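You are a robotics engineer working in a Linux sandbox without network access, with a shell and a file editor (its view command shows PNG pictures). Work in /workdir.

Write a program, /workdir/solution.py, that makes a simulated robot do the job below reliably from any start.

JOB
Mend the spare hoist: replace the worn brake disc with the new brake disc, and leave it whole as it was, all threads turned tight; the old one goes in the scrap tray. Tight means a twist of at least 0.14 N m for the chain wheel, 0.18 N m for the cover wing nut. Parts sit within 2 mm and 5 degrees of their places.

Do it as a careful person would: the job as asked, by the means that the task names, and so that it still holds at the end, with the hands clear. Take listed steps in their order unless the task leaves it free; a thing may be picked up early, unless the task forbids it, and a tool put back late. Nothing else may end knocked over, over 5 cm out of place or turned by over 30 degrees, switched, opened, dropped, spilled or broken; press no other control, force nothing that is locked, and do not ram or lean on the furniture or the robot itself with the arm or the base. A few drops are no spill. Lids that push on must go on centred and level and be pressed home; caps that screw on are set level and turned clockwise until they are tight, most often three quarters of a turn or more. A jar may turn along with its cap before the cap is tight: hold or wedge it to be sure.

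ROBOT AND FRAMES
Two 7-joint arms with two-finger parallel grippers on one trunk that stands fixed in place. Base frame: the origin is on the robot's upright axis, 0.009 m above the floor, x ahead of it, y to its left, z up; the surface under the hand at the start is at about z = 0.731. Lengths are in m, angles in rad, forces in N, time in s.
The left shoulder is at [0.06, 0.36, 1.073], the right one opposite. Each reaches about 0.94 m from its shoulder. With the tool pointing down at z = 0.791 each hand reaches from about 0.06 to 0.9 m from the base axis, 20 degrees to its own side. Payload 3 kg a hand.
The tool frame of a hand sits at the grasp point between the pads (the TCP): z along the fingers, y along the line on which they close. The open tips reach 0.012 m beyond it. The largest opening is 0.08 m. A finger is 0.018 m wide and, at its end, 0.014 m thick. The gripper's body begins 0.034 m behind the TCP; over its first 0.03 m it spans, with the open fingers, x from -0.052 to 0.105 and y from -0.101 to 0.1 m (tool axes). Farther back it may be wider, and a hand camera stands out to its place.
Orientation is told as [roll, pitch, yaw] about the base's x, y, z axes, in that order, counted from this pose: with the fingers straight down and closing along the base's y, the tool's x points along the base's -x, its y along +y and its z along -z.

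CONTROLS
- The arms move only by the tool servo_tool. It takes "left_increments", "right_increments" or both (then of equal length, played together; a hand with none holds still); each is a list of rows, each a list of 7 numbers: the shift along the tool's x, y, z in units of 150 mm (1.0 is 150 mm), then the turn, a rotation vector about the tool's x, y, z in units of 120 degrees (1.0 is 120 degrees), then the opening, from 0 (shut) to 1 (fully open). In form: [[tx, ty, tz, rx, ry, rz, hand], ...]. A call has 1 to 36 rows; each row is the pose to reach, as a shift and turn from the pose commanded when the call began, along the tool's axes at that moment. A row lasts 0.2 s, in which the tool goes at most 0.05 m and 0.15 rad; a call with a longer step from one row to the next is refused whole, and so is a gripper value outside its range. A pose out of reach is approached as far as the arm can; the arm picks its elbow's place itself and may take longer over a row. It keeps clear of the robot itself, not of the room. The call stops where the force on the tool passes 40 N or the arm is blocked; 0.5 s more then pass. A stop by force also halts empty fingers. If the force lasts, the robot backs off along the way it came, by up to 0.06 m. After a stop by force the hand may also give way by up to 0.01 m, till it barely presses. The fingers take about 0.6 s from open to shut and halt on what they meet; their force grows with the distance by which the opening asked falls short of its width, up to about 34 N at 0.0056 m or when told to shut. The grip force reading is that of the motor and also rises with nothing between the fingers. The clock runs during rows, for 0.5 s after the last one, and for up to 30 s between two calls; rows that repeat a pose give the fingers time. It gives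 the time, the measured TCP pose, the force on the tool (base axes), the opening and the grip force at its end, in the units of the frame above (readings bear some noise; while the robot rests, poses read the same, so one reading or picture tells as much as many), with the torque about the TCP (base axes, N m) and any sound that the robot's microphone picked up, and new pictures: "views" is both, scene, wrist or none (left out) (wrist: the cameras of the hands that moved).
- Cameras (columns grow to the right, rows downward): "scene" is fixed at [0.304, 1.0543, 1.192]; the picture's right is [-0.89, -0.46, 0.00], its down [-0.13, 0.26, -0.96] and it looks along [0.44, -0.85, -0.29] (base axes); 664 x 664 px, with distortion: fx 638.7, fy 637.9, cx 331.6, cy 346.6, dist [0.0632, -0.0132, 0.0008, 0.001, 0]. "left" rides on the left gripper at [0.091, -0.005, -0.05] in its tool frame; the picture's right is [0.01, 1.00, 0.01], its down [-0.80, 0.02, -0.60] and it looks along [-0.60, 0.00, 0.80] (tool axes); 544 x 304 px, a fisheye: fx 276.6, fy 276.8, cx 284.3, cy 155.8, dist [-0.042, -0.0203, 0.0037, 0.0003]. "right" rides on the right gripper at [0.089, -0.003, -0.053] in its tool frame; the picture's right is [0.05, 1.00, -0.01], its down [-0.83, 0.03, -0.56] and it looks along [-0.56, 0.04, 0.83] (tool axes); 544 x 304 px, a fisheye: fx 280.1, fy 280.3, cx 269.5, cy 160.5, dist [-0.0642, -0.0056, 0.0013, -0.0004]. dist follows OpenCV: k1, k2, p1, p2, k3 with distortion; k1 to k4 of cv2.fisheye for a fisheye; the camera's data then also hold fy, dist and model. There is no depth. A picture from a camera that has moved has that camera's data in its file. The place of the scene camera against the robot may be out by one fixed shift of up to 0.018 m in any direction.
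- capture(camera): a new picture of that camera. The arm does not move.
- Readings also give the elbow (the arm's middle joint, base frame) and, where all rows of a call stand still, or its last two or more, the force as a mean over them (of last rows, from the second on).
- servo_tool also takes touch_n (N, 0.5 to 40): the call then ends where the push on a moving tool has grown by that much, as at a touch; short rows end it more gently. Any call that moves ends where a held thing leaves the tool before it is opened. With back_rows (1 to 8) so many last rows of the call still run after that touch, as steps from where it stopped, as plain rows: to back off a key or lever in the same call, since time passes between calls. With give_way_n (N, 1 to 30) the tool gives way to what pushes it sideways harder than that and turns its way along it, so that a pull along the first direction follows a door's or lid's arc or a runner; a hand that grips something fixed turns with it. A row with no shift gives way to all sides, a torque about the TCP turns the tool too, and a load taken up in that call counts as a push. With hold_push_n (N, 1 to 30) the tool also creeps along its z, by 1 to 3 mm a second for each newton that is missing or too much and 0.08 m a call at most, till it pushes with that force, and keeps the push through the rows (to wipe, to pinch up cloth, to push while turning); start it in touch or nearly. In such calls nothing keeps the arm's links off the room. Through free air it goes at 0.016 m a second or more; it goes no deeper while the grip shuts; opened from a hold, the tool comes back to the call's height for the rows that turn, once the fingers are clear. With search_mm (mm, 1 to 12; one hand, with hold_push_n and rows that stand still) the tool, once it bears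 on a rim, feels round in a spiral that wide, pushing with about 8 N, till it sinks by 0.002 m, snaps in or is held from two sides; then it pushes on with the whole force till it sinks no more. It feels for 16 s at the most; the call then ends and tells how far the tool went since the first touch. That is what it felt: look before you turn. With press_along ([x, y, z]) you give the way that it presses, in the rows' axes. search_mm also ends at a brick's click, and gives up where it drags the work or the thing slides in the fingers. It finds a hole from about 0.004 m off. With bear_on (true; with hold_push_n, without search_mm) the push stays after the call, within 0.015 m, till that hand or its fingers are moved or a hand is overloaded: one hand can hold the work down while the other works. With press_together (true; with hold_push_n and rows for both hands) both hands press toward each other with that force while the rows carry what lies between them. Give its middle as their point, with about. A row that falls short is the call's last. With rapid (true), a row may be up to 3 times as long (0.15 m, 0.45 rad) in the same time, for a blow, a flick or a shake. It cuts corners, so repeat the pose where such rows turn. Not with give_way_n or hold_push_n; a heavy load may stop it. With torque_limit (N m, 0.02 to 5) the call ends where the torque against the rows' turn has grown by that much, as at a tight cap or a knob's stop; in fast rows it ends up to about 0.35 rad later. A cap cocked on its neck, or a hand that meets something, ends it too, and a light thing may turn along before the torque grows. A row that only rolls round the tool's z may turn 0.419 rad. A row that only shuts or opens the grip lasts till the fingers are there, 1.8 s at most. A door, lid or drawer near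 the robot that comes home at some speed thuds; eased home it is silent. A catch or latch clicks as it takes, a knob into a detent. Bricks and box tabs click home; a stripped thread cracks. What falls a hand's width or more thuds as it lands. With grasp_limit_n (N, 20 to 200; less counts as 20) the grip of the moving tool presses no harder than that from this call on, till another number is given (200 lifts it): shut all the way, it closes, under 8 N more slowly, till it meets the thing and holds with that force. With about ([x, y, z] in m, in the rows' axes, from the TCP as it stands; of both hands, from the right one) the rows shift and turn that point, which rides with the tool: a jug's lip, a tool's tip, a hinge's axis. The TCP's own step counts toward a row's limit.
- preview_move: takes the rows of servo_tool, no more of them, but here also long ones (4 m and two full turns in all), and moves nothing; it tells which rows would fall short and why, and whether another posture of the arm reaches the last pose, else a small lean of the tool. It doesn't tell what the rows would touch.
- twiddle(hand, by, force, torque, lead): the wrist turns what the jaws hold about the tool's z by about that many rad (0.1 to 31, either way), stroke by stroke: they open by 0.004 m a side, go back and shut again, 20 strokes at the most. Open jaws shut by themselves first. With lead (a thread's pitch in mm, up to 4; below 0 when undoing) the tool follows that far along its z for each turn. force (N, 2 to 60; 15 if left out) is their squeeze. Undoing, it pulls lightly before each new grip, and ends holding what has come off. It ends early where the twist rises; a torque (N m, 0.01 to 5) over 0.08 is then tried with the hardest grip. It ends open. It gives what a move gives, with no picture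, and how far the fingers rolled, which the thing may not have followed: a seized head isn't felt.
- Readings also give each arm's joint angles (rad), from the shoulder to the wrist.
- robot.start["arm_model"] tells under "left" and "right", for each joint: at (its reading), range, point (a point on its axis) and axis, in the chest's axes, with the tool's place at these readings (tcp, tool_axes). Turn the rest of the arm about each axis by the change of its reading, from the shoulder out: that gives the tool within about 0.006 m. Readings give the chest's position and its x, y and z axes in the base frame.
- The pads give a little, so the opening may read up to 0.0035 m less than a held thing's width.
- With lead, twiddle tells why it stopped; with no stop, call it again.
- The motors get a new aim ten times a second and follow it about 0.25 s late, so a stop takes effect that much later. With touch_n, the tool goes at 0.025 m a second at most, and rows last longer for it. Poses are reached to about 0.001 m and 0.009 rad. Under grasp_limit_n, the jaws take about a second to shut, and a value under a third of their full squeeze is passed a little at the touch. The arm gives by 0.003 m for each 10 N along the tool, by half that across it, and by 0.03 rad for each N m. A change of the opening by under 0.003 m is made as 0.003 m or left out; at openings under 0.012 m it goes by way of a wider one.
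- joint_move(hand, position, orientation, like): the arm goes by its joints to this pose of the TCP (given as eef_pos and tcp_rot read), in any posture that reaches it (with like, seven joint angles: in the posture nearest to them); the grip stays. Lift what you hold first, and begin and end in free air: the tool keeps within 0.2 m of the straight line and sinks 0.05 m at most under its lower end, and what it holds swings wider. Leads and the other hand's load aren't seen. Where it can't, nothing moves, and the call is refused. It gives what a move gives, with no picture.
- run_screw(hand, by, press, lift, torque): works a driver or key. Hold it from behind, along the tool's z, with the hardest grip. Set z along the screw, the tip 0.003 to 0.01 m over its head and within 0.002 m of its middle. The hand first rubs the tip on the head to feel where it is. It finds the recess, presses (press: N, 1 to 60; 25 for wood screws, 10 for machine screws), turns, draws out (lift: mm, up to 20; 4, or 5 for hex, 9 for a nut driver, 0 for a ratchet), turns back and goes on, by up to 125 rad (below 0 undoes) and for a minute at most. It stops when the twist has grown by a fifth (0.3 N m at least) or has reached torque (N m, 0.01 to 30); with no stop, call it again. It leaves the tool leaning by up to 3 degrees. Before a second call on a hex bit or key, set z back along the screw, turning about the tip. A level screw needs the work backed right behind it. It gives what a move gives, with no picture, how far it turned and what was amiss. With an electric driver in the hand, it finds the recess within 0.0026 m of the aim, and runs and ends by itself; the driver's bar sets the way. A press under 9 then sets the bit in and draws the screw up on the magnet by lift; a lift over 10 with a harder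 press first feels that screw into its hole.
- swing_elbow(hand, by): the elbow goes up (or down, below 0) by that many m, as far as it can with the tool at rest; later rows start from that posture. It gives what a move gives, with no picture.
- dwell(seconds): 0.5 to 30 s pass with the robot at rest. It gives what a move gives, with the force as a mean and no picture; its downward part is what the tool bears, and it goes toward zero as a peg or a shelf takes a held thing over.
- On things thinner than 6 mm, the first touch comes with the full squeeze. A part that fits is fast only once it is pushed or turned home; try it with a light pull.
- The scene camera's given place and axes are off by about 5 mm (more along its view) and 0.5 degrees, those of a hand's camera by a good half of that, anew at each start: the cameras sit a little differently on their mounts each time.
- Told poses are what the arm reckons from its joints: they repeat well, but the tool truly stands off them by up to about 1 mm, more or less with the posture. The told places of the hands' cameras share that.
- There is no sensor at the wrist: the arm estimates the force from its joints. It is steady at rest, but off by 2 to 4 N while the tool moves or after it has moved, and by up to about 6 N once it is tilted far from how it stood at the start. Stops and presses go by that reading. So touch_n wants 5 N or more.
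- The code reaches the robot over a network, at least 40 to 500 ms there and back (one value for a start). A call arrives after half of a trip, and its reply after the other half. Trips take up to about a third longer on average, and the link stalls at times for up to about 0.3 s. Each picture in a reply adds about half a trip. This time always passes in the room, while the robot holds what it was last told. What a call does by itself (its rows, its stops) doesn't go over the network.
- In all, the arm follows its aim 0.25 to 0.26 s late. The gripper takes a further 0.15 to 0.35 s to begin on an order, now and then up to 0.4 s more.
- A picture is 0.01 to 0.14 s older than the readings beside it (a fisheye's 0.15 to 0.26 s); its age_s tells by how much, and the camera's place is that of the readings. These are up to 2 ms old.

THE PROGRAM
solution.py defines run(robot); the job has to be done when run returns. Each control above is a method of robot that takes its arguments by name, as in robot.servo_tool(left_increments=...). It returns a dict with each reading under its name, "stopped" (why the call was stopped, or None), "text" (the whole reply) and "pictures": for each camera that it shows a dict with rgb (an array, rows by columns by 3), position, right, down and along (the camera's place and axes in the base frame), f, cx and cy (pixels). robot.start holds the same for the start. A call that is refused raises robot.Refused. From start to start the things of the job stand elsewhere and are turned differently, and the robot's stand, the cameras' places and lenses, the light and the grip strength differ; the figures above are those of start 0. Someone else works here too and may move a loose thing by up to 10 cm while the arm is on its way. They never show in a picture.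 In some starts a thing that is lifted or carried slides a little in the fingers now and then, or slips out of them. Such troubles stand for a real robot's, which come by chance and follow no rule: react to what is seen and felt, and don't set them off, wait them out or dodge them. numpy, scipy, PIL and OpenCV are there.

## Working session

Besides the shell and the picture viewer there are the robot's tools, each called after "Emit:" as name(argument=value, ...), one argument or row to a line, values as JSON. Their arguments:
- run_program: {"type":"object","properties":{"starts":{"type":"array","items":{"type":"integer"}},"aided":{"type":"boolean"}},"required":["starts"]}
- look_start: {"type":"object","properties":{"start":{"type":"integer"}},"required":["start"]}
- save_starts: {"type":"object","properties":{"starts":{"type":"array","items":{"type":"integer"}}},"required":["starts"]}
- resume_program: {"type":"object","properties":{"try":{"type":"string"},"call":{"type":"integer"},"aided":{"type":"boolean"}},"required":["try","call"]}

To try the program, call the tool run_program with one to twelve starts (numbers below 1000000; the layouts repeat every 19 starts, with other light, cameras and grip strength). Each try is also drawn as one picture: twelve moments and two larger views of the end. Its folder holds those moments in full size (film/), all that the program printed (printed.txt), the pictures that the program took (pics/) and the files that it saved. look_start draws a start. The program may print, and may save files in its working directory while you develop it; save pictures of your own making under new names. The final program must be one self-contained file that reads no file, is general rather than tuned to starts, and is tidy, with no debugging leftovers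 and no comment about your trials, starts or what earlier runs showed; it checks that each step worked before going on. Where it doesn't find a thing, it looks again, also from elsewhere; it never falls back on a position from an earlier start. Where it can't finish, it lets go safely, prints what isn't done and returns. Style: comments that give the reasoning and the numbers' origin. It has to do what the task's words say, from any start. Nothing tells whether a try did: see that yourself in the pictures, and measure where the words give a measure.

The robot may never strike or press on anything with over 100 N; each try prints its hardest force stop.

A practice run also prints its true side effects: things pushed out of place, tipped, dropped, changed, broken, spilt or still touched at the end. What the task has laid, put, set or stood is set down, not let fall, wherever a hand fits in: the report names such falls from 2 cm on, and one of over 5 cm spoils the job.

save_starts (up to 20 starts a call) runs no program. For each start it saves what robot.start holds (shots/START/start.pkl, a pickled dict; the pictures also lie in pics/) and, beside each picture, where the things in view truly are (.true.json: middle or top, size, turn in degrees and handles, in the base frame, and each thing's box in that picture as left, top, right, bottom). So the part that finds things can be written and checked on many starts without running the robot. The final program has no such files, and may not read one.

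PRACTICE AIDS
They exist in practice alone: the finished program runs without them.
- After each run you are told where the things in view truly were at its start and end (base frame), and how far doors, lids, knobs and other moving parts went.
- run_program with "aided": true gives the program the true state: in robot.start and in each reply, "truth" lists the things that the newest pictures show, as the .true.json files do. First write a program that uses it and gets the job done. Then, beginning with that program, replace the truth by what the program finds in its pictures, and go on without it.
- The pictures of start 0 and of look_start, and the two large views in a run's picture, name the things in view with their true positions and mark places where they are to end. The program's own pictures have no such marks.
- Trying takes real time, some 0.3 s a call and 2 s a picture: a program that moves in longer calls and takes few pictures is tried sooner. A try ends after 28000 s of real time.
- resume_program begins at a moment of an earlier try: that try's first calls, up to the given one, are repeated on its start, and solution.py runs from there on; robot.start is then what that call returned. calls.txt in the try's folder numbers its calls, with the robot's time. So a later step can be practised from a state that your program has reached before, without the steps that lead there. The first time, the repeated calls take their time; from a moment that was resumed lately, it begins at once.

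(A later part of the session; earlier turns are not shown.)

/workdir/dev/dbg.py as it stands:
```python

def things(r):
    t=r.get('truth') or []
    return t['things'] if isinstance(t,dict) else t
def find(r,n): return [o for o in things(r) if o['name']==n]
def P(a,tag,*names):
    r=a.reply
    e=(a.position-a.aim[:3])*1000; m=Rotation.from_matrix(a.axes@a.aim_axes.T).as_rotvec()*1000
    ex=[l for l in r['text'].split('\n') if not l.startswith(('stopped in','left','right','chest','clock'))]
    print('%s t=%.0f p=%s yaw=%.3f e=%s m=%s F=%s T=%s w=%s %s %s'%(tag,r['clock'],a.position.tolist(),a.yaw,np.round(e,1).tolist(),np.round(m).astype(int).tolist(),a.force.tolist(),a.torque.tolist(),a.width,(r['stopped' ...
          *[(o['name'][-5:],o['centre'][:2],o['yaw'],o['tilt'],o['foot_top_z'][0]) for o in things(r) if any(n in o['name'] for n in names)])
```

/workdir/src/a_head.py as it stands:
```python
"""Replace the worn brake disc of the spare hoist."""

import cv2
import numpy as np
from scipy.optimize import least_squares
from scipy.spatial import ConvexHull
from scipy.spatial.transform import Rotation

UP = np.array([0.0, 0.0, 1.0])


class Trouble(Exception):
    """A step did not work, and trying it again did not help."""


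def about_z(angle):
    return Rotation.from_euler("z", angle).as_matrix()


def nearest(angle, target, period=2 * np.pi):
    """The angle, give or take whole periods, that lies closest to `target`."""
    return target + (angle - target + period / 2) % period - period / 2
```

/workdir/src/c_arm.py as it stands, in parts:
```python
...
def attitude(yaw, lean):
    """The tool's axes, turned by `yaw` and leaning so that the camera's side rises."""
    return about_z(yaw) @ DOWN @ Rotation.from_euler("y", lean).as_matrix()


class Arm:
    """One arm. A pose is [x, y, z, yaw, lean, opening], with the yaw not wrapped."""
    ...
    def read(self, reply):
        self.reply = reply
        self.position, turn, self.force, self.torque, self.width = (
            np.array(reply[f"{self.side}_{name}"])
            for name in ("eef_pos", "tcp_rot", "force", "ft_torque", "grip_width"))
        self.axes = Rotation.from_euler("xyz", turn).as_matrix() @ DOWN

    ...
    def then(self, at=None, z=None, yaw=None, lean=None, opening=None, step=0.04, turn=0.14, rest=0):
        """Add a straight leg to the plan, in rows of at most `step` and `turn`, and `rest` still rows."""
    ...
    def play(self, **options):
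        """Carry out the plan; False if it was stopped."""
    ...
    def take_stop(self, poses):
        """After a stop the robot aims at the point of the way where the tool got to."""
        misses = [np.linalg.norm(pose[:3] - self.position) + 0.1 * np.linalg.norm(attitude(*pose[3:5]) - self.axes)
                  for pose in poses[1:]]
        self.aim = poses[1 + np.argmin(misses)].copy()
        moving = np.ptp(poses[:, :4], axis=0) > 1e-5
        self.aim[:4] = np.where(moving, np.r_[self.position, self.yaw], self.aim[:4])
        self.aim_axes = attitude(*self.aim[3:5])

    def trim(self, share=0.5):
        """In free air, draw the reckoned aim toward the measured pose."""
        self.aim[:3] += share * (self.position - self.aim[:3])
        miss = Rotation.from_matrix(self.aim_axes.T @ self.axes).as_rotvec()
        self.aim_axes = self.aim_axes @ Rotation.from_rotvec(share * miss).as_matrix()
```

Emit:
resume_program(
  try="012_start0",
  call=300,
  aided=true,
)

```text
start 0: the program ran to its end; ended at 612 s after 39 calls; force stops 0; side effects: hoist chain wheel is still touched; picture: runs/013_start0/film.png
truly, at the start (base frame, m): bronze backing ring middle [0.732, 0.133, 0.819], turned -85.0 degrees; ratchet middle [0.732, 0.133, 0.826], turned -85.0 degrees; new brake disc middle [0.721, 0.386, 0.75], turned 64.0 degrees; hoist cover middle [0.732, 0.133, 0.868], turned -85.0 degrees; chain wheel middle [0.732, 0.133, 0.853], turned -85.0 degrees; cover wing nut middle [0.726, 0.195, 0.873], turned 176.0 degrees; cover wing nut middle [0.738, 0.071, 0.872], turned -91.0 degrees; worn brake disc middle [0.732, 0.133, 0.833], turned -85.0 degrees; hoist scrap top [0.646, -0.1, 0.735], turned -69.0 degrees; scrap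 tray middle [0.646, -0.1, 0.745], turned -69.0 degrees
truly, at the end (base frame, m): bronze backing ring middle [0.732, 0.133, 0.819], turned -85.0 degrees; ratchet middle [0.732, 0.133, 0.826], turned -85.0 degrees; new brake disc middle [0.732, 0.133, 0.833], turned 64.0 degrees; hoist cover middle [0.531, 0.38, 0.752], turned -84.0 degrees; chain wheel middle [0.732, 0.133, 0.853], turned -172.0 degrees; shaft cap middle [0.551, 0.089, 0.738], turned -84.0 degrees; cover wing nut middle [0.55, 0.25, 0.74], turned -87.0 degrees; cover wing nut middle [0.548, 0.168, 0.74], turned -85.0 degrees; worn brake disc middle [0.646, -0.101, 0.738], turned -84.0 degrees; hoist scrap top [0.646, -0.1, 0.735], turned -69.0 degrees; scrap tray middle [0.646, -0.1, 0.745], turned -69.0 degrees; disc rest middle [0.724, 0.385, 0.739], turned -105.0 degrees; hoist leaflet middle [0.958, 0.471, 0.87], turned -89.0 degrees
] F=[-1.1, 2.6, 1.7] T=[0.04, 0.1, 0.1] w=0.0354   (' disc', [0.732, 0.133], 64.0, 0, 0.83) ('wheel', [0.732, 0.133], -163.0, 0, 0.837)
s t=599 p=[0.7323, 0.1341, 0.8735] yaw=-1.744 e=[0.1, 0.5, 0.0] m=[-2, 0, 6] F=[-1.1, 2.7, 1.7] T=[-0.04, -0.29, 0.14] w=0.0354   (' disc', [0.732, 0.133], 64.0, 0, 0.83) ('wheel', [0.732, 0.133], -168.0, 0, 0.836)
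s t=600 p=[0.7322, 0.134, 0.8735] yaw=-1.840 e=[0.0, 0.4, 0.1] m=[-1, 0, 10] F=[-1.5, -0.7, 4.0] T=[0.28, 0.09, 0.31] w=0.0355   (' disc', [0.732, 0.133], 64.0, 0, 0.83) ('wheel', [0.732, 0.133], -172.0, 0, 0.836)
s t=602 p=[0.7322, 0.1338, 0.8736] yaw=-1.944 e=[0.0, 0.2, 0.3] m=[-1, -2, 6] F=[-0.7, -1.0, 3.4] T=[0.17, 0.19, 0.19] w=0.0357   (' disc', [0.732, 0.133], 64.0, 0, 0.83) ('wheel', [0.732, 0.133], -172.0, 0, 0.836)
s t=603 p=[0.7323, 0.1342, 0.8736] yaw=-2.047 e=[0.1, 0.6, 0.4] m=[-1, -2, 3] F=[0.6, 0.0, 2.5] T=[-0.07, -0.27, 0.06] w=0.0356   (' disc', [0.732, 0.133], 64.0, 0, 0.83) ('wheel', [0.732, 0.133], -172.0, 0, 0.836)
s t=604 p=[0.7319, 0.1333, 0.8736] yaw=-2.152 e=[-0.2, -0.3, 0.5] m=[1, -3, -2] F=[-0.8, 0.5, 2.7] T=[-0.3, -0.13, 0.01] w=0.035   (' disc', [0.732, 0.133], 64.0, 0, 0.83) ('wheel', [0.732, 0.133], -172.0, 0, 0.836)
s t=605 p=[0.732, 0.1336, 0.8734] yaw=-2.236 e=[-0.1, -0.0, 0.4] m=[0, -3, 14] F=[-0.1, 1.2, 4.0] T=[-0.11, 0.05, 0.56] w=0.0347   (' disc', [0.732, 0.133], 64.0, 0, 0.83) ('wheel', [0.732, 0.133], -172.0, 0, 0.836)
s t=606 p=[0.732, 0.1336, 0.8733] yaw=-2.342 e=[-0.1, -0.0, 0.4] m=[-1, -2, 8] F=[0.0, -0.8, 1.4] T=[-0.1, -0.32, 0.18] w=0.0354   (' disc', [0.732, 0.133], 64.0, 0, 0.83) ('wheel', [0.732, 0.133], -172.0, 0, 0.836)
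s t=608 p=[0.7322, 0.1338, 0.8732] yaw=-2.442 e=[0.0, 0.2, 0.4] m=[1, -4, 8] F=[1.1, -1.3, 2.5] T=[0.06, -0.21, 0.14] w=0.0357   (' disc', [0.732, 0.133], 64.0, 0, 0.83) ('wheel', [0.732, 0.133], -172.0, 0, 0.836)
s t=609 p=[0.7319, 0.1337, 0.8731] yaw=-2.550 e=[-0.2, 0.1, 0.4] m=[1, -4, 0] F=[1.1, -0.2, 1.3] T=[0.04, 0.02, 0.09] w=0.0356   (' disc', [0.732, 0.133], 64.0, 0, 0.83) ('wheel', [0.732, 0.133], -172.0, 0, 0.836)
s t=610 p=[0.7323, 0.1341, 0.8728] yaw=-2.653 e=[0.1, 0.5, 0.2] m=[2, -4, -3] F=[2.1, -1.1, 0.4] T=[0.09, -0.05, -0.02] w=0.0352   (' disc', [0.732, 0.133], 64.0, 0, 0.83) ('wheel', [0.732, 0.133], -172.0, 0, 0.836)
s t=612 p=[0.732, 0.134, 0.8727] yaw=-2.742 e=[-0.1, 0.4, 0.2] m=[2, -5, 8] F=[-2.8, 1.9, 5.1] T=[-0.1, -0.08, 0.24] w=0.0346   (' disc', [0.732, 0.133], 64.0, 0, 0.83) ('wheel', [0.732, 0.133], -172.0, 0, 0.836)
```

```bash
cd /workdir; cat runs/013_start0/printed.txt | cut -c1-200 | head -30
```

```text
a t=552 p=[0.7321, 0.1335, 0.8848] yaw=0.353 e=[-0.1, -0.3, 0.3] m=[1, 4, 3] F=[0.2, 0.8, 0.7] T=[-0.1, 0.06, -0.04] w=0.0456   ('wheel', [0.732, 0.133], 125.0, 0, 0.847)
turn t=555 p=[0.7326, 0.1342, 0.8818] yaw=-2.801 e=[0.5, 0.6, 0.3] m=[-2, -4, -9] F=[4.0, 1.4, 0.1] T=[0.13, 0.09, 0.01] w=0.0355   ('wheel', [0.732, 0.133], -48.0, 0, 0.844)
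back t=558 p=[0.7321, 0.1333, 0.8817] yaw=0.352 e=[-0.0, -0.3, 0.2] m=[-1, -3, 2] F=[-0.4, 0.0, 1.3] T=[0.03, -0.02, -0.14] w=0.0465   ('wheel', [0.732, 0.133], -48.0, 0, 0.844)
turn t=561 p=[0.7324, 0.1339, 0.8784] yaw=-2.794 e=[0.3, 0.3, -0.1] m=[-1, -4, -2] F=[-0.4, 1.9, 0.2] T=[-0.2, -0.16, -0.13] w=0.0354   ('wheel', [0.732, 0.133], 132.0, 0, 0.841)
back t=564 p=[0.7323, 0.1334, 0.878] yaw=0.347 e=[0.1, -0.3, -0.5] m=[-3, 1, -3] F=[-0.3, 0.0, 0.3] T=[0.04, 0.01, -0.09] w=0.0464   ('wheel', [0.732, 0.133], 132.0, 0, 0.841)
turn t=567 p=[0.7318, 0.1337, 0.8752] yaw=-2.793 e=[-0.3, 0.1, -0.3] m=[1, -2, -1] F=[-0.3, 0.4, 1.1] T=[-0.02, 0.02, -0.07] w=0.0354   ('wheel', [0.732, 0.133], -48.0, 0, 0.838)
back t=570 p=[0.7317, 0.1334, 0.8753] yaw=0.351 e=[-0.4, -0.3, -0.2] m=[-1, -4, 1] F=[0.7, -0.9, 1.4] T=[0.14, 0.06, 0.04] w=0.0464   ('wheel', [0.732, 0.133], -48.0, 0, 0.838)
s t=574 p=[0.7318, 0.1336, 0.8753] yaw=0.246 e=[-0.3, -0.0, -0.1] m=[1, -4, -4] F=[0.2, -0.5, 1.9] T=[0.13, 0.01, -0.06] w=0.0354   (' disc', [0.732, 0.133], 64.0, 0, 0.83) ('wheel', [0.732, 0.133], -
s t=575 p=[0.7318, 0.1336, 0.8752] yaw=0.147 e=[-0.3, -0.0, -0.1] m=[1, -5, -3] F=[-0.3, 0.1, 1.1] T=[-0.07, -0.11, -0.13] w=0.0354   (' disc', [0.732, 0.133], 64.0, 0, 0.83) ('wheel', [0.732, 0.133],
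s t=576 p=[0.7318, 0.1336, 0.8751] yaw=0.051 e=[-0.3, -0.0, -0.1] m=[0, -5, 1] F=[-1.3, -0.7, 0.5] T=[0.02, 0.05, -0.09] w=0.0354   (' disc', [0.732, 0.133], 64.0, 0, 0.83) ('wheel', [0.732, 0.133], -
s t=577 p=[0.7318, 0.1337, 0.875] yaw=-0.052 e=[-0.3, 0.1, -0.1] m=[0, -5, -2] F=[-0.1, 1.0, 0.0] T=[-0.09, 0.01, -0.11] w=0.0354   (' disc', [0.732, 0.133], 64.0, 0, 0.83) ('wheel', [0.732, 0.133], -
s t=579 p=[0.7318, 0.1337, 0.8749] yaw=-0.152 e=[-0.3, 0.1, -0.1] m=[-1, -5, -2] F=[-0.1, 0.5, 1.2] T=[-0.14, 0.01, -0.14] w=0.0354   (' disc', [0.732, 0.133], 64.0, 0, 0.83) ('wheel', [0.732, 0.133],
s t=580 p=[0.7318, 0.1338, 0.8748] yaw=-0.251 e=[-0.3, 0.2, -0.1] m=[-1, -5, -1] F=[-1.0, 0.5, 1.5] T=[0.02, -0.04, -0.1] w=0.0354   (' disc', [0.732, 0.133], 64.0, 0, 0.83) ('wheel', [0.732, 0.133], 
s t=581 p=[0.7318, 0.1338, 0.8747] yaw=-0.351 e=[-0.3, 0.2, -0.1] m=[-2, -5, -1] F=[-1.4, 1.0, 1.2] T=[-0.15, -0.08, -0.01] w=0.0354   (' disc', [0.732, 0.133], 64.0, 0, 0.83) ('wheel', [0.732, 0.133]
s t=582 p=[0.7319, 0.134, 0.8746] yaw=-0.450 e=[-0.2, 0.4, -0.1] m=[-2, -5, 0] F=[-0.8, 1.4, 0.9] T=[-0.16, -0.18, -0.08] w=0.0354   (' disc', [0.732, 0.133], 64.0, 0, 0.83) ('wheel', [0.732, 0.133], 
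s t=584 p=[0.7319, 0.1341, 0.8746] yaw=-0.551 e=[-0.2, 0.5, -0.0] m=[-3, -4, -1] F=[1.1, -0.7, 0.5] T=[-0.02, -0.12, 0.09] w=0.0354   (' disc', [0.732, 0.133], 64.0, 0, 0.83) ('wheel', [0.732, 0.133],
s t=585 p=[0.7319, 0.1341, 0.8745] yaw=-0.653 e=[-0.2, 0.5, -0.0] m=[-2, -3, -3] F=[0.9, 1.4, 1.3] T=[0.0, 0.02, 0.01] w=0.0354   (' disc', [0.732, 0.133], 64.0, 0, 0.83) ('wheel', [0.732, 0.133], -10
s t=586 p=[0.732, 0.1341, 0.8744] yaw=-0.750 e=[-0.1, 0.5, -0.0] m=[-2, -2, 0] F=[-2.2, 1.6, 1.0] T=[-0.08, -0.09, -0.04] w=0.0354   (' disc', [0.732, 0.133], 64.0, 0, 0.83) ('wheel', [0.732, 0.133], 
s t=587 p=[0.732, 0.1341, 0.8743] yaw=-0.852 e=[-0.1, 0.5, -0.1] m=[-3, -3, -2] F=[-0.6, 0.9, 1.0] T=[0.03, -0.15, -0.12] w=0.0354   (' disc', [0.732, 0.133], 64.0, 0, 0.83) ('wheel', [0.732, 0.133], 
s t=589 p=[0.732, 0.1342, 0.8742] yaw=-0.951 e=[-0.1, 0.6, -0.1] m=[-2, -1, -1] F=[-2.4, -0.4, 3.1] T=[0.16, -0.03, 0.0] w=0.0354   (' disc', [0.732, 0.133], 64.0, 0, 0.83) ('wheel', [0.732, 0.133], -
s t=590 p=[0.732, 0.1342, 0.8741] yaw=-1.052 e=[-0.1, 0.6, -0.1] m=[-1, 0, -2] F=[2.0, 2.5, 1.4] T=[-0.24, 0.1, -0.04] w=0.0354   (' disc', [0.732, 0.133], 64.0, 0, 0.83) ('wheel', [0.732, 0.133], -12
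s t=591 p=[0.7322, 0.1341, 0.874] yaw=-1.152 e=[0.0, 0.5, -0.1] m=[0, 0, -2] F=[0.2, 0.4, -0.1] T=[0.02, -0.03, -0.09] w=0.0354   (' disc', [0.732, 0.133], 64.0, 0, 0.83) ('wheel', [0.732, 0.133], -13
s t=592 p=[0.7322, 0.1341, 0.8739] yaw=-1.252 e=[0.0, 0.5, -0.1] m=[2, 1, -2] F=[-1.1, 0.2, 3.3] T=[0.14, 0.11, -0.12] w=0.0354   (' disc', [0.732, 0.133], 64.0, 0, 0.83) ('wheel', [0.732, 0.133], -14
s t=594 p=[0.7322, 0.1341, 0.8738] yaw=-1.349 e=[0.0, 0.5, -0.1] m=[2, 0, 1] F=[-1.2, 2.2, 0.5] T=[-0.09, -0.21, -0.03] w=0.0354   (' disc', [0.732, 0.133], 64.0, 0, 0.83) ('wheel', [0.732, 0.133], -1
s t=595 p=[0.7322, 0.1341, 0.8737] yaw=-1.443 e=[0.0, 0.5, -0.1] m=[4, 0, 7] F=[-2.3, 2.0, 0.8] T=[0.13, -0.19, 0.06] w=0.0354   (' disc', [0.732, 0.133], 64.0, 0, 0.83) ('wheel', [0.732, 0.133], -151
s t=596 p=[0.7323, 0.1341, 0.8736] yaw=-1.546 e=[0.1, 0.5, -0.1] m=[-2, 0, 4] F=[-0.6, 2.4, 1.8] T=[-0.02, 0.33, 0.07] w=0.0354   (' disc', [0.732, 0.133], 64.0, 0, 0.83) ('wheel', [0.732, 0.133], -15
s t=598 p=[0.7323, 0.1341, 0.8735] yaw=-1.644 e=[0.1, 0.5, -0.1] m=[-2, 0, 6] F=[-1.1, 2.6, 1.7] T=[0.04, 0.1, 0.1] w=0.0354   (' disc', [0.732, 0.133], 64.0, 0, 0.83) ('wheel', [0.732, 0.133], -163.0
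s t=599 p=[0.7323, 0.1341, 0.8735] yaw=-1.744 e=[0.1, 0.5, 0.0] m=[-2, 0, 6] F=[-1.1, 2.7, 1.7] T=[-0.04, -0.29, 0.14] w=0.0354   (' disc', [0.732, 0.133], 64.0, 0, 0.83) ('wheel', [0.732, 0.133], -16
s t=600 p=[0.7322, 0.134, 0.8735] yaw=-1.840 e=[0.0, 0.4, 0.1] m=[-1, 0, 10] F=[-1.5, -0.7, 4.0] T=[0.28, 0.09, 0.31] w=0.0355   (' disc', [0.732, 0.133], 64.0, 0, 0.83) ('wheel', [0.732, 0.133], -172
s t=602 p=[0.7322, 0.1338, 0.8736] yaw=-1.944 e=[0.0, 0.2, 0.3] m=[-1, -2, 6] F=[-0.7, -1.0, 3.4] T=[0.17, 0.19, 0.19] w=0.0357   (' disc', [0.732, 0.133], 64.0, 0, 0.83) ('wheel', [0.732, 0.133], -17
```

```bash
cd /workdir; cat > dev/t1.py <<'EOF'
def run(robot):
    L=Arm(robot,'left')
    c=np.array([0.7322,0.1338])
    z=0.8755
    for turn,lim in ((0.1,0.3),(0.2,0.3),(0.4,0.3),(0.1,0.4),(0.05,0.4),(0.1,0.2)):
        L.then(opening=0).play()
        L.then(z=z-0.003,yaw=0.35-np.pi,turn=turn).play(torque_limit=lim); P(L,'turn %s %s'%(turn,lim),'wheel'); print(L.reply['stopped'])
        L.then(rest=2).play(); P(L,' rest','wheel')
        L.then(opening=0.046,rest=2).play(); P(L,' open','wheel'); L.trim(1)
        L.then(opening=0).then(z=z,yaw=0.35,turn=0.2,rest=2).play(); P(L,' undo','wheel')
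    L.read(robot.twiddle(hand='left',by=6,force=34,torque=0.3,lead=4)); P(L,'tw','wheel'); print(L.reply['text'])
EOF
cat src/a_head.py src/c_arm.py dev/dbg.py dev/t1.py > solution.py
```

```text
(no output)
```

Emit:
resume_program(
  try="013_start0",
  call=307,
  aided=true,
)

```text
start 0: the program ran to its end; ended at 684 s after 32 calls; force stops 0; side effects: none; picture: runs/014_start0/film.png
truly, at the start (base frame, m): bronze backing ring middle [0.732, 0.133, 0.819], turned -85.0 degrees; ratchet middle [0.732, 0.133, 0.826], turned -85.0 degrees; new brake disc middle [0.721, 0.386, 0.75], turned 64.0 degrees; hoist cover middle [0.732, 0.133, 0.868], turned -85.0 degrees; chain wheel middle [0.732, 0.133, 0.853], turned -85.0 degrees; cover wing nut middle [0.726, 0.195, 0.873], turned 176.0 degrees; cover wing nut middle [0.738, 0.071, 0.872], turned -91.0 degrees; worn brake disc middle [0.732, 0.133, 0.833], turned -85.0 degrees; hoist scrap top [0.646, -0.1, 0.735], turned -69.0 degrees; scrap tray middle [0.646, -0.1, 0.745], turned -69.0 degrees
truly, at the end (base frame, m): bronze backing ring middle [0.732, 0.133, 0.819], turned -85.0 degrees; ratchet middle [0.732, 0.133, 0.826], turned -85.0 degrees; new brake disc middle [0.732, 0.133, 0.833], turned 64.0 degrees; hoist cover middle [0.531, 0.38, 0.752], turned -84.0 degrees; chain wheel middle [0.732, 0.133, 0.853], turned -172.0 degrees; shaft cap middle [0.551, 0.089, 0.738], turned -84.0 degrees; cover wing nut middle [0.55, 0.25, 0.74], turned -87.0 degrees; cover wing nut middle [0.548, 0.168, 0.74], turned -85.0 degrees; worn brake disc middle [0.646, -0.101, 0.738], turned -84.0 degrees; hoist scrap top [0.646, -0.1, 0.735], turned -69.0 degrees; scrap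 tray middle [0.646, -0.1, 0.745], turned -69.0 degrees; disc rest middle [0.724, 0.385, 0.739], turned -105.0 degrees; hoist leaflet middle [0.958, 0.471, 0.87], turned -89.0 degrees
42 p=[0.7318, 0.1337, 0.8727] yaw=-2.745 e=[0.3, 0.0, 0.0] m=[0, -1, 0] F=[-0.1, 0.7, 1.4] T=[-0.07, 0.03, -0.11] w=0.0456   ('wheel', [0.732, 0.133], -172.0, 0, 0.836)
 undo t=647 p=[0.7324, 0.1341, 0.8752] yaw=0.353 e=[0.6, 0.4, -0.3] m=[-2, -2, 3] F=[0.5, 0.3, 2.2] T=[-0.07, -0.11, -0.1] w=0.0347   ('wheel', [0.732, 0.133], 4.0, 0, 0.839)
turn 0.1 0.2 t=658 p=[0.7321, 0.1337, 0.8728] yaw=-2.360 e=[0.3, 0.0, 0.0] m=[1, -1, 0] F=[0.1, 0.5, 0.9] T=[0.0, -0.23, -0.14] w=0.0346 stopped in row 29 (left hand): the torque grew by the amount asked; the commanded pose is now the measured one  ('wheel', [0.732, 0.133], -151.0, 0, 0.837)
stopped in row 29 (left hand): the torque grew by the amount asked; the commanded pose is now the measured one
 rest t=660 p=[0.7321, 0.1337, 0.8728] yaw=-2.358 e=[0.3, 0.0, 0.0] m=[1, -1, 2] F=[0.4, 0.0, 0.7] T=[0.02, -0.21, -0.13] w=0.0346   ('wheel', [0.732, 0.133], -151.0, 0, 0.837)
 open t=661 p=[0.7321, 0.1337, 0.8727] yaw=-2.358 e=[0.3, 0.0, -0.1] m=[1, -1, 2] F=[-0.1, -0.4, 1.7] T=[0.14, 0.03, -0.04] w=0.0456   ('wheel', [0.732, 0.133], -151.0, 0, 0.837)
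 undo t=665 p=[0.7323, 0.1339, 0.8749] yaw=0.354 e=[0.2, 0.2, -0.6] m=[0, -4, 4] F=[0.4, -0.4, -2.2] T=[0.11, -0.02, 0.04] w=0.0349   ('wheel', [0.732, 0.133], 2.0, 0, 0.839)
tw t=684 p=[0.7319, 0.1338, 0.8724] yaw=-2.234 e=[-0.2, 0.1, -3.1] m=[7, 5, -2584] F=[-0.4, -0.5, 1.8] T=[0.14, -0.1, -0.11] w=0.0537 the twist at the wrist rose to the torque asked for ['fingers rolled: 3.246', 'strokes: 3', 'stopped: the twist at the wrist rose to the torque asked for'] ('wheel', [0.732, 0.133], -172.0, 0, 0.836)
clock: 683.7
left_eef_pos: [0.7319, 0.1338, 0.8724]
left_tcp_rot: [0.0, 0.003, -2.234]
left_force: [-0.4, -0.5, 1.8]
left_mean force: [-0.46, -0.54, 1.73]
left_ft_torque: [0.14, -0.1, -0.11]
left_grip_width: 0.0537
left_finger_force: 0.0
left_joint angles: [0.178, 0.728, 0.182, 1.531, -0.157, 0.895, -1.82]
left_elbow: [0.324, 0.2971, 1.2551]
right_eef_pos: [0.5005, -0.2984, 1.001]
right_tcp_rot: [0.002, 0.572, -3.058]
right_force: [0.6, 2.4, 1.8]
right_mean force: [0.58, 2.24, 1.95]
right_ft_torque: [-0.15, -0.09, -0.05]
right_grip_width: 0.0618
right_finger_force: 0.2
right_joint angles: [0.382, -0.335, -0.398, 2.819, -0.819, 0.091, -2.461]
right_elbow: [0.0419, -0.4019, 1.396]
chest position: [-0.0001, 0.0001, 1.073]
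chest axes: [[1.0, 0.0, 0.0], [0.0, 1.0, 0.0], [0.0, 0.0, 1.0]]
fingers rolled: 3.246
strokes: 3
stopped: the twist at the wrist rose to the torque asked for
```

```bash
cd /workdir; cat runs/014_start0/printed.txt | cut -c1-330 | head -31
```

```text
turn 0.1 0.3 t=579 p=[0.7323, 0.1339, 0.8732] yaw=-2.255 e=[0.4, 0.1, 0.0] m=[1, -1, 0] F=[-0.4, 0.4, 0.4] T=[-0.05, -0.22, 0.01] w=0.0349 stopped in row 29 (left hand): the torque grew by the amount asked; the commanded pose is now the measured one  ('wheel', [0.732, 0.133], -172.0, 0, 0.836)
stopped in row 29 (left hand): the torque grew by the amount asked; the commanded pose is now the measured one
 rest t=580 p=[0.7323, 0.1339, 0.8732] yaw=-2.253 e=[0.4, 0.1, 0.0] m=[1, -1, 2] F=[-1.5, 0.6, 1.5] T=[0.04, -0.13, 0.1] w=0.0348   ('wheel', [0.732, 0.133], -172.0, 0, 0.836)
 open t=582 p=[0.7322, 0.1337, 0.8732] yaw=-2.259 e=[0.3, -0.1, 0.0] m=[1, -1, -4] F=[-0.5, 0.2, 0.4] T=[0.02, -0.19, -0.08] w=0.0458   ('wheel', [0.732, 0.133], -172.0, 0, 0.836)
 undo t=586 p=[0.7322, 0.1341, 0.8755] yaw=0.353 e=[0.0, 0.4, 0.0] m=[-2, -2, 3] F=[-1.1, 0.9, 1.7] T=[-0.09, -0.05, -0.06] w=0.0346   ('wheel', [0.732, 0.133], -26.0, 0, 0.839)
turn 0.2 0.3 t=590 p=[0.7319, 0.1336, 0.8734] yaw=-2.243 e=[-0.3, -0.1, 0.0] m=[4, 0, 0] F=[-1.6, -0.7, 2.1] T=[0.01, -0.05, 0.06] w=0.035 stopped in row 15 (left hand): the torque grew by the amount asked; the commanded pose is now the measured one  ('wheel', [0.732, 0.133], -171.0, 0, 0.836)
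stopped in row 15 (left hand): the torque grew by the amount asked; the commanded pose is now the measured one
 rest t=591 p=[0.7318, 0.1336, 0.8734] yaw=-2.243 e=[-0.4, -0.1, 0.0] m=[4, 0, 0] F=[-0.8, 0.5, 2.3] T=[0.13, 0.05, 0.09] w=0.035   ('wheel', [0.732, 0.133], -171.0, 0, 0.836)
 open t=593 p=[0.7318, 0.1336, 0.8734] yaw=-2.243 e=[-0.4, -0.1, 0.0] m=[4, 0, 0] F=[-0.4, 0.2, 1.4] T=[0.03, -0.07, -0.01] w=0.046   ('wheel', [0.732, 0.133], -171.0, 0, 0.836)
 undo t=597 p=[0.7329, 0.1342, 0.8756] yaw=0.360 e=[1.1, 0.6, 0.1] m=[3, -1, 10] F=[1.6, 1.9, 0.4] T=[-0.14, -0.11, -0.01] w=0.0346   ('wheel', [0.732, 0.133], -25.0, 0, 0.839)
turn 0.4 0.3 t=600 p=[0.7316, 0.1333, 0.873] yaw=-2.305 e=[-0.2, -0.3, 0.0] m=[-1, -1, 0] F=[1.7, -0.8, 2.7] T=[0.11, 0.16, -0.04] w=0.0357 stopped in row 8 (left hand): the torque grew by the amount asked; the commanded pose is now the measured one  ('wheel', [0.732, 0.133], -160.0, 0, 0.837)
stopped in row 8 (left hand): the torque grew by the amount asked; the commanded pose is now the measured one
 rest t=601 p=[0.7316, 0.1333, 0.873] yaw=-2.305 e=[-0.2, -0.3, 0.0] m=[-1, -1, 0] F=[2.1, -2.7, 1.9] T=[0.23, 0.25, -0.1] w=0.0357   ('wheel', [0.732, 0.133], -160.0, 0, 0.837)
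 open t=603 p=[0.7316, 0.1333, 0.873] yaw=-2.305 e=[-0.2, -0.3, 0.0] m=[-1, -1, 0] F=[1.0, -1.3, 3.1] T=[0.15, 0.16, -0.04] w=0.0457   ('wheel', [0.732, 0.133], -160.0, 0, 0.837)
 undo t=607 p=[0.7332, 0.1343, 0.8756] yaw=0.359 e=[1.6, 1.0, 0.1] m=[-1, -3, 9] F=[4.7, 0.5, 0.1] T=[-0.05, -0.24, -0.08] w=0.0357   ('wheel', [0.732, 0.133], -7.0, 0, 0.839)
turn 0.1 0.4 t=616 p=[0.7316, 0.1337, 0.8727] yaw=-2.742 e=[0.0, 0.4, 0.0] m=[-1, 2, 0] F=[1.1, 1.4, 0.4] T=[-0.24, -0.01, 0.0] w=0.0346 stopped in row 32 (left hand): the torque grew by the amount asked; the commanded pose is now the measured one  ('wheel', [0.732, 0.133], -172.0, 0, 0.836)
stopped in row 32 (left hand): the torque grew by the amount asked; the commanded pose is now the measured one
 rest t=617 p=[0.7316, 0.1337, 0.8727] yaw=-2.742 e=[0.0, 0.4, 0.0] m=[-1, 2, 0] F=[-0.9, 2.0, 2.4] T=[-0.22, 0.02, -0.03] w=0.0346   ('wheel', [0.732, 0.133], -172.0, 0, 0.836)
 open t=618 p=[0.7315, 0.1337, 0.8726] yaw=-2.742 e=[-0.1, 0.4, -0.1] m=[-1, 2, 0] F=[0.2, 1.3, 0.9] T=[-0.26, -0.08, -0.05] w=0.0456   ('wheel', [0.732, 0.133], -172.0, 0, 0.836)
 undo t=623 p=[0.7317, 0.1336, 0.8753] yaw=0.356 e=[0.2, -0.1, -0.2] m=[0, -2, 6] F=[0.7, -0.7, 0.4] T=[-0.03, -0.01, 0.06] w=0.0346   ('wheel', [0.732, 0.133], 5.0, 0, 0.839)
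turn 0.05 0.4 t=639 p=[0.7318, 0.1337, 0.8727] yaw=-2.745 e=[0.3, 0.0, 0.0] m=[0, -1, 0] F=[-0.5, 1.2, 1.2] T=[-0.04, 0.06, -0.14] w=0.0346 stopped in row 27 (left hand): the torque grew by the amount asked; the commanded pose is now the measured one  ('wheel', [0.732, 0.133], -172.0, 0, 0.836)
stopped in row 27 (left hand): the torque grew by the amount asked; the commanded pose is now the measured one
 rest t=640 p=[0.7318, 0.1337, 0.8727] yaw=-2.745 e=[0.3, 0.0, 0.0] m=[0, -1, 0] F=[-3.0, 1.2, 2.7] T=[-0.08, 0.09, -0.04] w=0.0346   ('wheel', [0.732, 0.133], -172.0, 0, 0.836)
 open t=642 p=[0.7318, 0.1337, 0.8727] yaw=-2.745 e=[0.3, 0.0, 0.0] m=[0, -1, 0] F=[-0.1, 0.7, 1.4] T=[-0.07, 0.03, -0.11] w=0.0456   ('wheel', [0.732, 0.133], -172.0, 0, 0.836)
 undo t=647 p=[0.7324, 0.1341, 0.8752] yaw=0.353 e=[0.6, 0.4, -0.3] m=[-2, -2, 3] F=[0.5, 0.3, 2.2] T=[-0.07, -0.11, -0.1] w=0.0347   ('wheel', [0.732, 0.133], 4.0, 0, 0.839)
turn 0.1 0.2 t=658 p=[0.7321, 0.1337, 0.8728] yaw=-2.360 e=[0.3, 0.0, 0.0] m=[1, -1, 0] F=[0.1, 0.5, 0.9] T=[0.0, -0.23, -0.14] w=0.0346 stopped in row 29 (left hand): the torque grew by the amount asked; the commanded pose is now the measured one  ('wheel', [0.732, 0.133], -151.0, 0, 0.837)
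stopped in row 29 (left hand): the torque grew by the amount asked; the commanded pose is now the measured one
 rest t=660 p=[0.7321, 0.1337, 0.8728] yaw=-2.358 e=[0.3, 0.0, 0.0] m=[1, -1, 2] F=[0.4, 0.0, 0.7] T=[0.02, -0.21, -0.13] w=0.0346   ('wheel', [0.732, 0.133], -151.0, 0, 0.837)
 open t=661 p=[0.7321, 0.1337, 0.8727] yaw=-2.358 e=[0.3, 0.0, -0.1] m=[1, -1, 2] F=[-0.1, -0.4, 1.7] T=[0.14, 0.03, -0.04] w=0.0456   ('wheel', [0.732, 0.133], -151.0, 0, 0.837)
 undo t=665 p=[0.7323, 0.1339, 0.8749] yaw=0.354 e=[0.2, 0.2, -0.6] m=[0, -4, 4] F=[0.4, -0.4, -2.2] T=[0.11, -0.02, 0.04] w=0.0349   ('wheel', [0.732, 0.133], 2.0, 0, 0.839)
tw t=684 p=[0.7319, 0.1338, 0.8724] yaw=-2.234 e=[-0.2, 0.1, -3.1] m=[7, 5, -2584] F=[-0.4, -0.5, 1.8] T=[0.14, -0.1, -0.11] w=0.0537 the twist at the wrist rose to the torque asked for ['fingers rolled: 3.246', 'strokes: 3', 'stopped: the twist at the wrist rose to the torque asked for'] ('wheel', [0.732, 0.133], -172.0, 0, 0.8
```

```bash
cd /workdir; python3 - <<'EOF'
s=open('src/c_arm.py').read()
s=s.replace("""        self.aim_axes = attitude(*self.aim[3:5])

    def trim""","""        self.aim_axes = attitude(*self.aim[3:5])
        if "measured one" in self.reply["stopped"]:
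            self.trim(1.0)

    def trim""")
open('src/c_arm.py','w').write(s)
EOF
cat > dev/t1.py <<'EOF'
def run(robot):
    L=Arm(robot,'left')
    c=np.array([0.7322,0.1338])
    L.then(z=0.93).then([0.551,0.089],yaw=-1.2,opening=0.05,rest=2).play(); L.trim(1)
    L.then([0.551,0.089,0.745],rest=2).then(opening=0).play(views='wrist'); P(L,'shut','cap')
    L.then(z=0.92).then(c,rest=2).play(); P(L,'over','cap'); L.trim()
    for off in ([0.003,0],[0,-0.002],[-0.001,0.001],[0,0],[0.002,0.002]):
        L.then(z=0.905).then(c+off,rest=2).play()
        L.then(z=0.875,step=0.002).play(touch_n=5); P(L,'touch %s'%off,'cap')
    print(L.reply['stopped'])
    L.then(rest=2).play(search_mm=5,hold_push_n=15); P(L,'search','cap')
    L.then(opening=0.04).then(z=0.915,lean=0).then(c,opening=0).play(); P(L,'up','cap')
    L.then(z=0.89,step=0.002).play(touch_n=6); P(L,'touch','cap')
    for i in range(6):
        L.then(z=L.aim[2]-0.003,rest=2).play(); P(L,'press','cap','wheel')
    L.then(z=0.94,rest=2).play(); P(L,'up','cap','wheel')
    # cover
    y=np.radians(-174.3)
    L.then([0.531,0.38],yaw=y,opening=0.07,rest=2).play(); L.trim()
    L.then([0.531,0.38,0.765],rest=2).then(opening=0).play(views='wrist'); P(L,'shut','t cover')
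    L.then(z=0.95).then(c,rest=2).play(); P(L,'over','t cover'); L.trim()
    for off,dy in (([0.003,0],0),([0,-0.002],0),([0.0015,0],0),([0,0],0.03),([0,0.001],0),([0,0],0),([0.002,0.002],0.02)):
        L.then(z=0.915).then(c+off,yaw=y+dy,rest=2).play()
        L.then(z=0.87,step=0.003).play(touch_n=6); P(L,'touch %s'%off,'t cover')
    L.then(rest=2).play(search_mm=5,hold_push_n=8); P(L,'search','t cover')
    L.then(opening=0.07).then(z=0.94).play(views='wrist'); P(L,'up','t cover')
EOF
cat src/a_head.py src/c_arm.py dev/dbg.py dev/t1.py > solution.py; tail -1 runs/014_start0/calls.txt
```

```text
339 683.7 s twiddle
```

Emit:
resume_program(
  try="014_start0",
  call=338,
  aided=true,
)

```text
start 0: the program ran to its end; ended at 774 s after 42 calls; force stops 2, the hardest at 54 N; side effects: none; picture: runs/015_start0/film.png
truly, at the start (base frame, m): bronze backing ring middle [0.732, 0.133, 0.819], turned -85.0 degrees; ratchet middle [0.732, 0.133, 0.826], turned -85.0 degrees; new brake disc middle [0.721, 0.386, 0.75], turned 64.0 degrees; hoist cover middle [0.732, 0.133, 0.868], turned -85.0 degrees; chain wheel middle [0.732, 0.133, 0.853], turned -85.0 degrees; cover wing nut middle [0.726, 0.195, 0.873], turned 176.0 degrees; cover wing nut middle [0.738, 0.071, 0.872], turned -91.0 degrees; worn brake disc middle [0.732, 0.133, 0.833], turned -85.0 degrees; hoist scrap top [0.646, -0.1, 0.735], turned -69.0 degrees; scrap tray middle [0.646, -0.1, 0.745], turned -69.0 degrees
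truly, at the end (base frame, m): bronze backing ring middle [0.732, 0.133, 0.819], turned -85.0 degrees; ratchet middle [0.732, 0.133, 0.826], turned -85.0 degrees; new brake disc middle [0.732, 0.133, 0.833], turned 64.0 degrees; hoist cover middle [0.732, 0.133, 0.868], turned -84.0 degrees; shaft cap middle [0.551, 0.089, 0.738], turned -84.0 degrees; cover wing nut middle [0.55, 0.25, 0.74], turned -87.0 degrees; cover wing nut middle [0.548, 0.168, 0.74], turned -85.0 degrees; worn brake disc middle [0.646, -0.101, 0.738], turned -84.0 degrees; hoist scrap top [0.646, -0.1, 0.735], turned -69.0 degrees; scrap tray middle [0.646, -0.1, 0.745], turned -69.0 degrees; disc rest middle [0.724, 0.385, 0.739], turned -105.0 degrees; hoist leaflet middle [0.958, 0.471, 0.87], turned -89.0 degrees
in row 10 (left hand): the force on the tool changed by as much as was asked; the commanded pose now l ['stops so far: 2, the hardest at 54 N'] ('cover', [0.732, 0.129], -84.0, 0, 0.862)
touch [0.0015, 0] t=749 p=[0.7335, 0.133, 0.8947] yaw=-3.046 e=[-0.2, -0.8, 0.0] m=[-2, -2, -4] F=[0.2, 0.0, 0.1] T=[0.0, -0.04, 0.02] w=0.0482 stopped in row 9 (left hand): the force on the tool changed by as much as was asked; the commanded pose now li ['stops so far: 2, the hardest at 54 N'] ('cover', [0.733, 0.132], -84.0, 0, 0.861)
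touch [0, 0] t=753 p=[0.732, 0.1323, 0.8949] yaw=-3.016 e=[-0.2, -1.5, 0.0] m=[-2, -1, -4] F=[-0.1, -0.7, 0.0] T=[0.07, -0.1, -0.11] w=0.0482 stopped in row 9 (left hand): the force on the tool changed by as much as was asked; the commanded pose now li ['stops so far: 2, the hardest at 54 N'] ('cover', [0.732, 0.131], -82.0, 0, 0.861)
touch [0, 0.001] t=757 p=[0.7322, 0.1333, 0.8942] yaw=-3.042 e=[0.0, -1.5, 0.0] m=[3, -3, 0] F=[-0.5, 0.3, -1.4] T=[-0.02, -0.17, 0.03] w=0.0482 stopped in row 9 (left hand): the force on the tool changed by as much as was asked; the commanded pose now li ['stops so far: 2, the hardest at 54 N'] ('cover', [0.732, 0.132], -84.0, 0, 0.861)
touch [0, 0] t=761 p=[0.7322, 0.1326, 0.8944] yaw=-3.042 e=[0.0, -1.2, 0.0] m=[-1, 2, 0] F=[0.0, 0.6, 1.2] T=[-0.09, -0.17, 0.01] w=0.0482 stopped in row 10 (left hand): the force on the tool changed by as much as was asked; the commanded pose now l ['stops so far: 2, the hardest at 54 N'] ('cover', [0.732, 0.132], -84.0, 0, 0.861)
touch [0.002, 0.002] t=765 p=[0.7335, 0.1341, 0.8944] yaw=-3.024 e=[-0.7, -1.7, 0.0] m=[-2, 0, -2] F=[-0.1, 0.0, -0.9] T=[-0.16, -0.09, -0.12] w=0.0482 stopped in row 9 (left hand): the force on the tool changed by as much as was asked; the commanded pose now li ['stops so far: 2, the hardest at 54 N'] ('cover', [0.733, 0.133], -83.0, 0, 0.861)
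search t=772 p=[0.7317, 0.135, 0.8792] yaw=-3.070 e=[0.0, 0.0, 0.0] m=[0, 0, 0] F=[0.5, -0.8, 1.3] T=[0.15, 0.05, -0.01] w=0.0482 stopped in row 3 (left hand): it sank and bears again, or is held from two sides; the commanded pose is now th ['the left tool went since the first touch: [-0.0026, 0.0007, -0.0147]', 'stops so far: 2, the hardest at 54 N'] ('cover', [0.732, 0.134], -85.0, 0, 0.846)
up t=774 p=[0.7315, 0.1346, 0.9395] yaw=-3.023 e=[-0.2, -0.4, -0.5] m=[-3, -2, -1] F=[1.6, -0.1, 0.1] T=[-0.06, 0.22, -0.13] w=0.0702  ['stops so far: 2, the hardest at 54 N'] ('cover', [0.732, 0.133], -84.0, 0, 0.846)
```

```bash
cd /workdir; cat runs/015_start0/printed.txt | sed 's/stopped in row \([0-9]*\) (left hand): the force on the tool changed by as much as was asked; the commanded pose now li\? /TOUCH /' | cut -c1-400 | head -24
```

```text
shut t=667 p=[0.7048, 0.1212, 0.8731] yaw=0.342 e=[0.0, 0.0, 0.0] m=[0, 0, 0] F=[-0.9, 0.9, 2.2] T=[-0.1, -0.02, -0.17] w=0.035 stopped in row 3 (left hand): the force on the tool passed its limit at 54 N (the readings are from after the  ['stops so far: 2, the hardest at 54 N'] ('t cap', [0.551, 0.089], -84.0, 0, 0.731)
over t=669 p=[0.7323, 0.1342, 0.9197] yaw=0.363 e=[0.1, 0.4, -0.3] m=[3, -2, 9] F=[-1.4, 0.6, 1.1] T=[-0.06, -0.16, -0.07] w=0.035  ['stops so far: 2, the hardest at 54 N'] ('t cap', [0.551, 0.089], -84.0, 0, 0.731)
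touch [0.003, 0] t=674 p=[0.7359, 0.1332, 0.8856] yaw=0.354 e=[0.7, -0.6, 0.0] m=[3, -3, 0] F=[0.1, 0.1, 2.6] T=[-0.02, 0.03, 0.02] w=0.035 TOUCH ['stops so far: 2, the hardest at 54 N'] ('t cap', [0.551, 0.089], -84.0, 0, 0.731)
touch [0, -0.002] t=678 p=[0.7327, 0.1317, 0.8858] yaw=0.354 e=[0.5, -0.1, 0.0] m=[3, -3, 0] F=[-0.2, 1.1, 1.6] T=[-0.09, -0.01, -0.06] w=0.035 TOUCH ['stops so far: 2, the hardest at 54 N'] ('t cap', [0.551, 0.089], -84.0, 0, 0.731)
touch [-0.001, 0.001] t=683 p=[0.7316, 0.1349, 0.8859] yaw=0.354 e=[0.4, 0.1, 0.0] m=[1, -4, 0] F=[0.1, 0.2, 2.6] T=[0.13, 0.0, -0.08] w=0.035 TOUCH ['stops so far: 2, the hardest at 54 N'] ('t cap', [0.551, 0.089], -84.0, 0, 0.731)
touch [0, 0] t=687 p=[0.7324, 0.1337, 0.8857] yaw=0.354 e=[0.2, -0.1, 0.0] m=[3, -3, 0] F=[1.5, -0.2, 2.4] T=[0.01, 0.08, 0.0] w=0.0351 TOUCH ['stops so far: 2, the hardest at 54 N'] ('t cap', [0.551, 0.089], -84.0, 0, 0.731)
touch [0.002, 0.002] t=692 p=[0.7343, 0.1357, 0.8859] yaw=0.354 e=[0.1, -0.1, 0.0] m=[1, -4, 0] F=[0.4, -0.4, 2.1] T=[0.05, 0.0, 0.0] w=0.035 TOUCH ['stops so far: 2, the hardest at 54 N'] ('t cap', [0.551, 0.089], -84.0, 0, 0.731)
stopped in row 12 (left hand): the force on the tool changed by as much as was asked; the commanded pose now lies on the row's line, as far along as the tool got
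search t=709 p=[0.7355, 0.1302, 0.8858] yaw=0.353 e=[1.3, -5.6, -0.1] m=[5, -8, -1] F=[5.0, 0.6, 9.1] T=[0.15, 0.1, -0.09] w=0.0349  ['the left tool went since the first touch: [0.001, -0.0052, 0.0001]', 'stops so far: 2, the hardest at 54 N'] ('t cap', [0.551, 0.089], -84.0, 0, 0.731)
up t=712 p=[0.7319, 0.1281, 0.9104] yaw=0.353 e=[-0.3, -5.7, -4.6] m=[-3, -6, -1] F=[-0.2, 1.1, 2.0] T=[-0.12, -0.07, -0.07] w=0.0  ['stops so far: 2, the hardest at 54 N'] ('t cap', [0.551, 0.089], -84.0, 0, 0.731)
touch t=715 p=[0.7318, 0.1278, 0.8927] yaw=0.353 e=[-0.4, -6.0, 0.0] m=[-2, -6, -1] F=[-0.3, -0.9, 1.3] T=[0.03, -0.06, -0.07] w=0.0 TOUCH ['stops so far: 2, the hardest at 54 N'] ('t cap', [0.551, 0.089], -84.0, 0, 0.731)
press t=716 p=[0.7318, 0.1278, 0.8926] yaw=0.352 e=[-0.4, -6.0, 2.9] m=[-2, -8, -2] F=[-2.3, -0.2, 6.6] T=[0.07, -0.03, -0.06] w=0.0  ['stops so far: 2, the hardest at 54 N'] ('wheel', [0.732, 0.133], 28.0, 0, 0.84) ('t cap', [0.551, 0.089], -84.0, 0, 0.731)
press t=717 p=[0.7318, 0.1278, 0.8926] yaw=0.352 e=[-0.4, -6.0, 5.9] m=[-2, -8, -2] F=[-4.5, 0.5, 11.8] T=[0.11, 0.01, -0.08] w=0.0  ['stops so far: 2, the hardest at 54 N'] ('wheel', [0.732, 0.133], 28.0, 0, 0.84) ('t cap', [0.551, 0.089], -84.0, 0, 0.731)
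press t=719 p=[0.7318, 0.1278, 0.8926] yaw=0.352 e=[-0.4, -6.0, 8.9] m=[-2, -9, -2] F=[-6.7, 1.3, 17.1] T=[0.14, 0.05, -0.06] w=0.0  ['stops so far: 2, the hardest at 54 N'] ('wheel', [0.732, 0.133], 28.0, 0, 0.84) ('t cap', [0.551, 0.089], -84.0, 0, 0.731)
press t=720 p=[0.7318, 0.1278, 0.8926] yaw=0.352 e=[-0.4, -6.0, 11.9] m=[-2, -9, -2] F=[-8.9, 2.1, 22.2] T=[0.16, 0.09, -0.06] w=0.0  ['stops so far: 2, the hardest at 54 N'] ('wheel', [0.732, 0.133], 28.0, 0, 0.84) ('t cap', [0.551, 0.089], -84.0, 0, 0.731)
press t=721 p=[0.7318, 0.1278, 0.8926] yaw=0.354 e=[-0.4, -6.0, 14.9] m=[-1, -12, 0] F=[-11.1, 2.8, 27.5] T=[0.19, 0.11, -0.05] w=0.0  ['stops so far: 2, the hardest at 54 N'] ('wheel', [0.732, 0.133], 28.0, 0, 0.84) ('t cap', [0.551, 0.089], -84.0, 0, 0.731)
press t=722 p=[0.7317, 0.1278, 0.8926] yaw=0.354 e=[-0.5, -6.0, 17.9] m=[0, -14, 0] F=[-13.3, 3.5, 32.6] T=[0.24, 0.14, -0.03] w=0.0  ['stops so far: 2, the hardest at 54 N'] ('wheel', [0.732, 0.133], 28.0, 0, 0.84) ('t cap', [0.551, 0.089], -84.0, 0, 0.731)
up t=724 p=[0.7314, 0.128, 0.9399] yaw=0.352 e=[-0.8, -5.8, -0.1] m=[-3, -7, -2] F=[-0.1, -0.6, 0.9] T=[0.14, -0.09, -0.11] w=0.0  ['stops so far: 2, the hardest at 54 N'] ('wheel', [0.732, 0.133], 28.0, 0, 0.84) ('t cap', [0.551, 0.089], -84.0, 0, 0.731)
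shut t=733 p=[0.5314, 0.3782, 0.7642] yaw=-3.044 e=[0.4, -1.8, -0.8] m=[5, -1, -2] F=[-1.8, -0.9, 7.4] T=[0.21, -0.04, 0.02] w=0.0482  ['stops so far: 2, the hardest at 54 N'] ('cover', [0.531, 0.377], -84.0, 0, 0.731)
over t=737 p=[0.7318, 0.1304, 0.9491] yaw=-3.046 e=[-0.4, -3.4, -0.9] m=[5, -2, -4] F=[-1.0, -0.7, -1.3] T=[0.03, -0.06, -0.14] w=0.0482  ['stops so far: 2, the hardest at 54 N'] ('cover', [0.732, 0.129], -84.0, 0, 0.916)
touch [0.003, 0] t=741 p=[0.7351, 0.1323, 0.8951] yaw=-3.046 e=[-0.1, -1.5, 0.0] m=[0, -2, -4] F=[0.7, -1.1, -0.7] T=[0.02, -0.11, -0.12] w=0.0482 TOUCH ['stops so far: 2, the hardest at 54 N'] ('cover', [0.735, 0.131], -84.0, 0, 0.861)
touch [0, -0.002] t=745 p=[0.7317, 0.1303, 0.895] yaw=-3.046 e=[-0.5, -1.5, 0.0] m=[-2, -2, -4] F=[0.0, 0.4, -0.4] T=[0.01, -0.09, -0.08] w=0.0482 TOUCH ['stops so far: 2, the hardest at 54 N'] ('cover', [0.732, 0.129], -84.0, 0, 0.862)
touch [0.0015, 0] t=749 p=[0.7335, 0.133, 0.8947] yaw=-3.046 e=[-0.2, -0.8, 0.0] m=[-2, -2, -4] F=[0.2, 0.0, 0.1] T=[0.0, -0.04, 0.02] w=0.0482 TOUCH ['stops so far: 2, the hardest at 54 N'] ('cover', [0.733, 0.132], -84.0, 0, 0.861)
touch [0, 0] t=753 p=[0.732, 0.1323, 0.8949] yaw=-3.016 e=[-0.2, -1.5, 0.0] m=[-2, -1, -4] F=[-0.1, -0.7, 0.0] T=[0.07, -0.1, -0.11] w=0.0482 TOUCH ['stops so far: 2, the hardest at 54 N'] ('cover', [0.732, 0.131], -82.0, 0, 0.861)
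```

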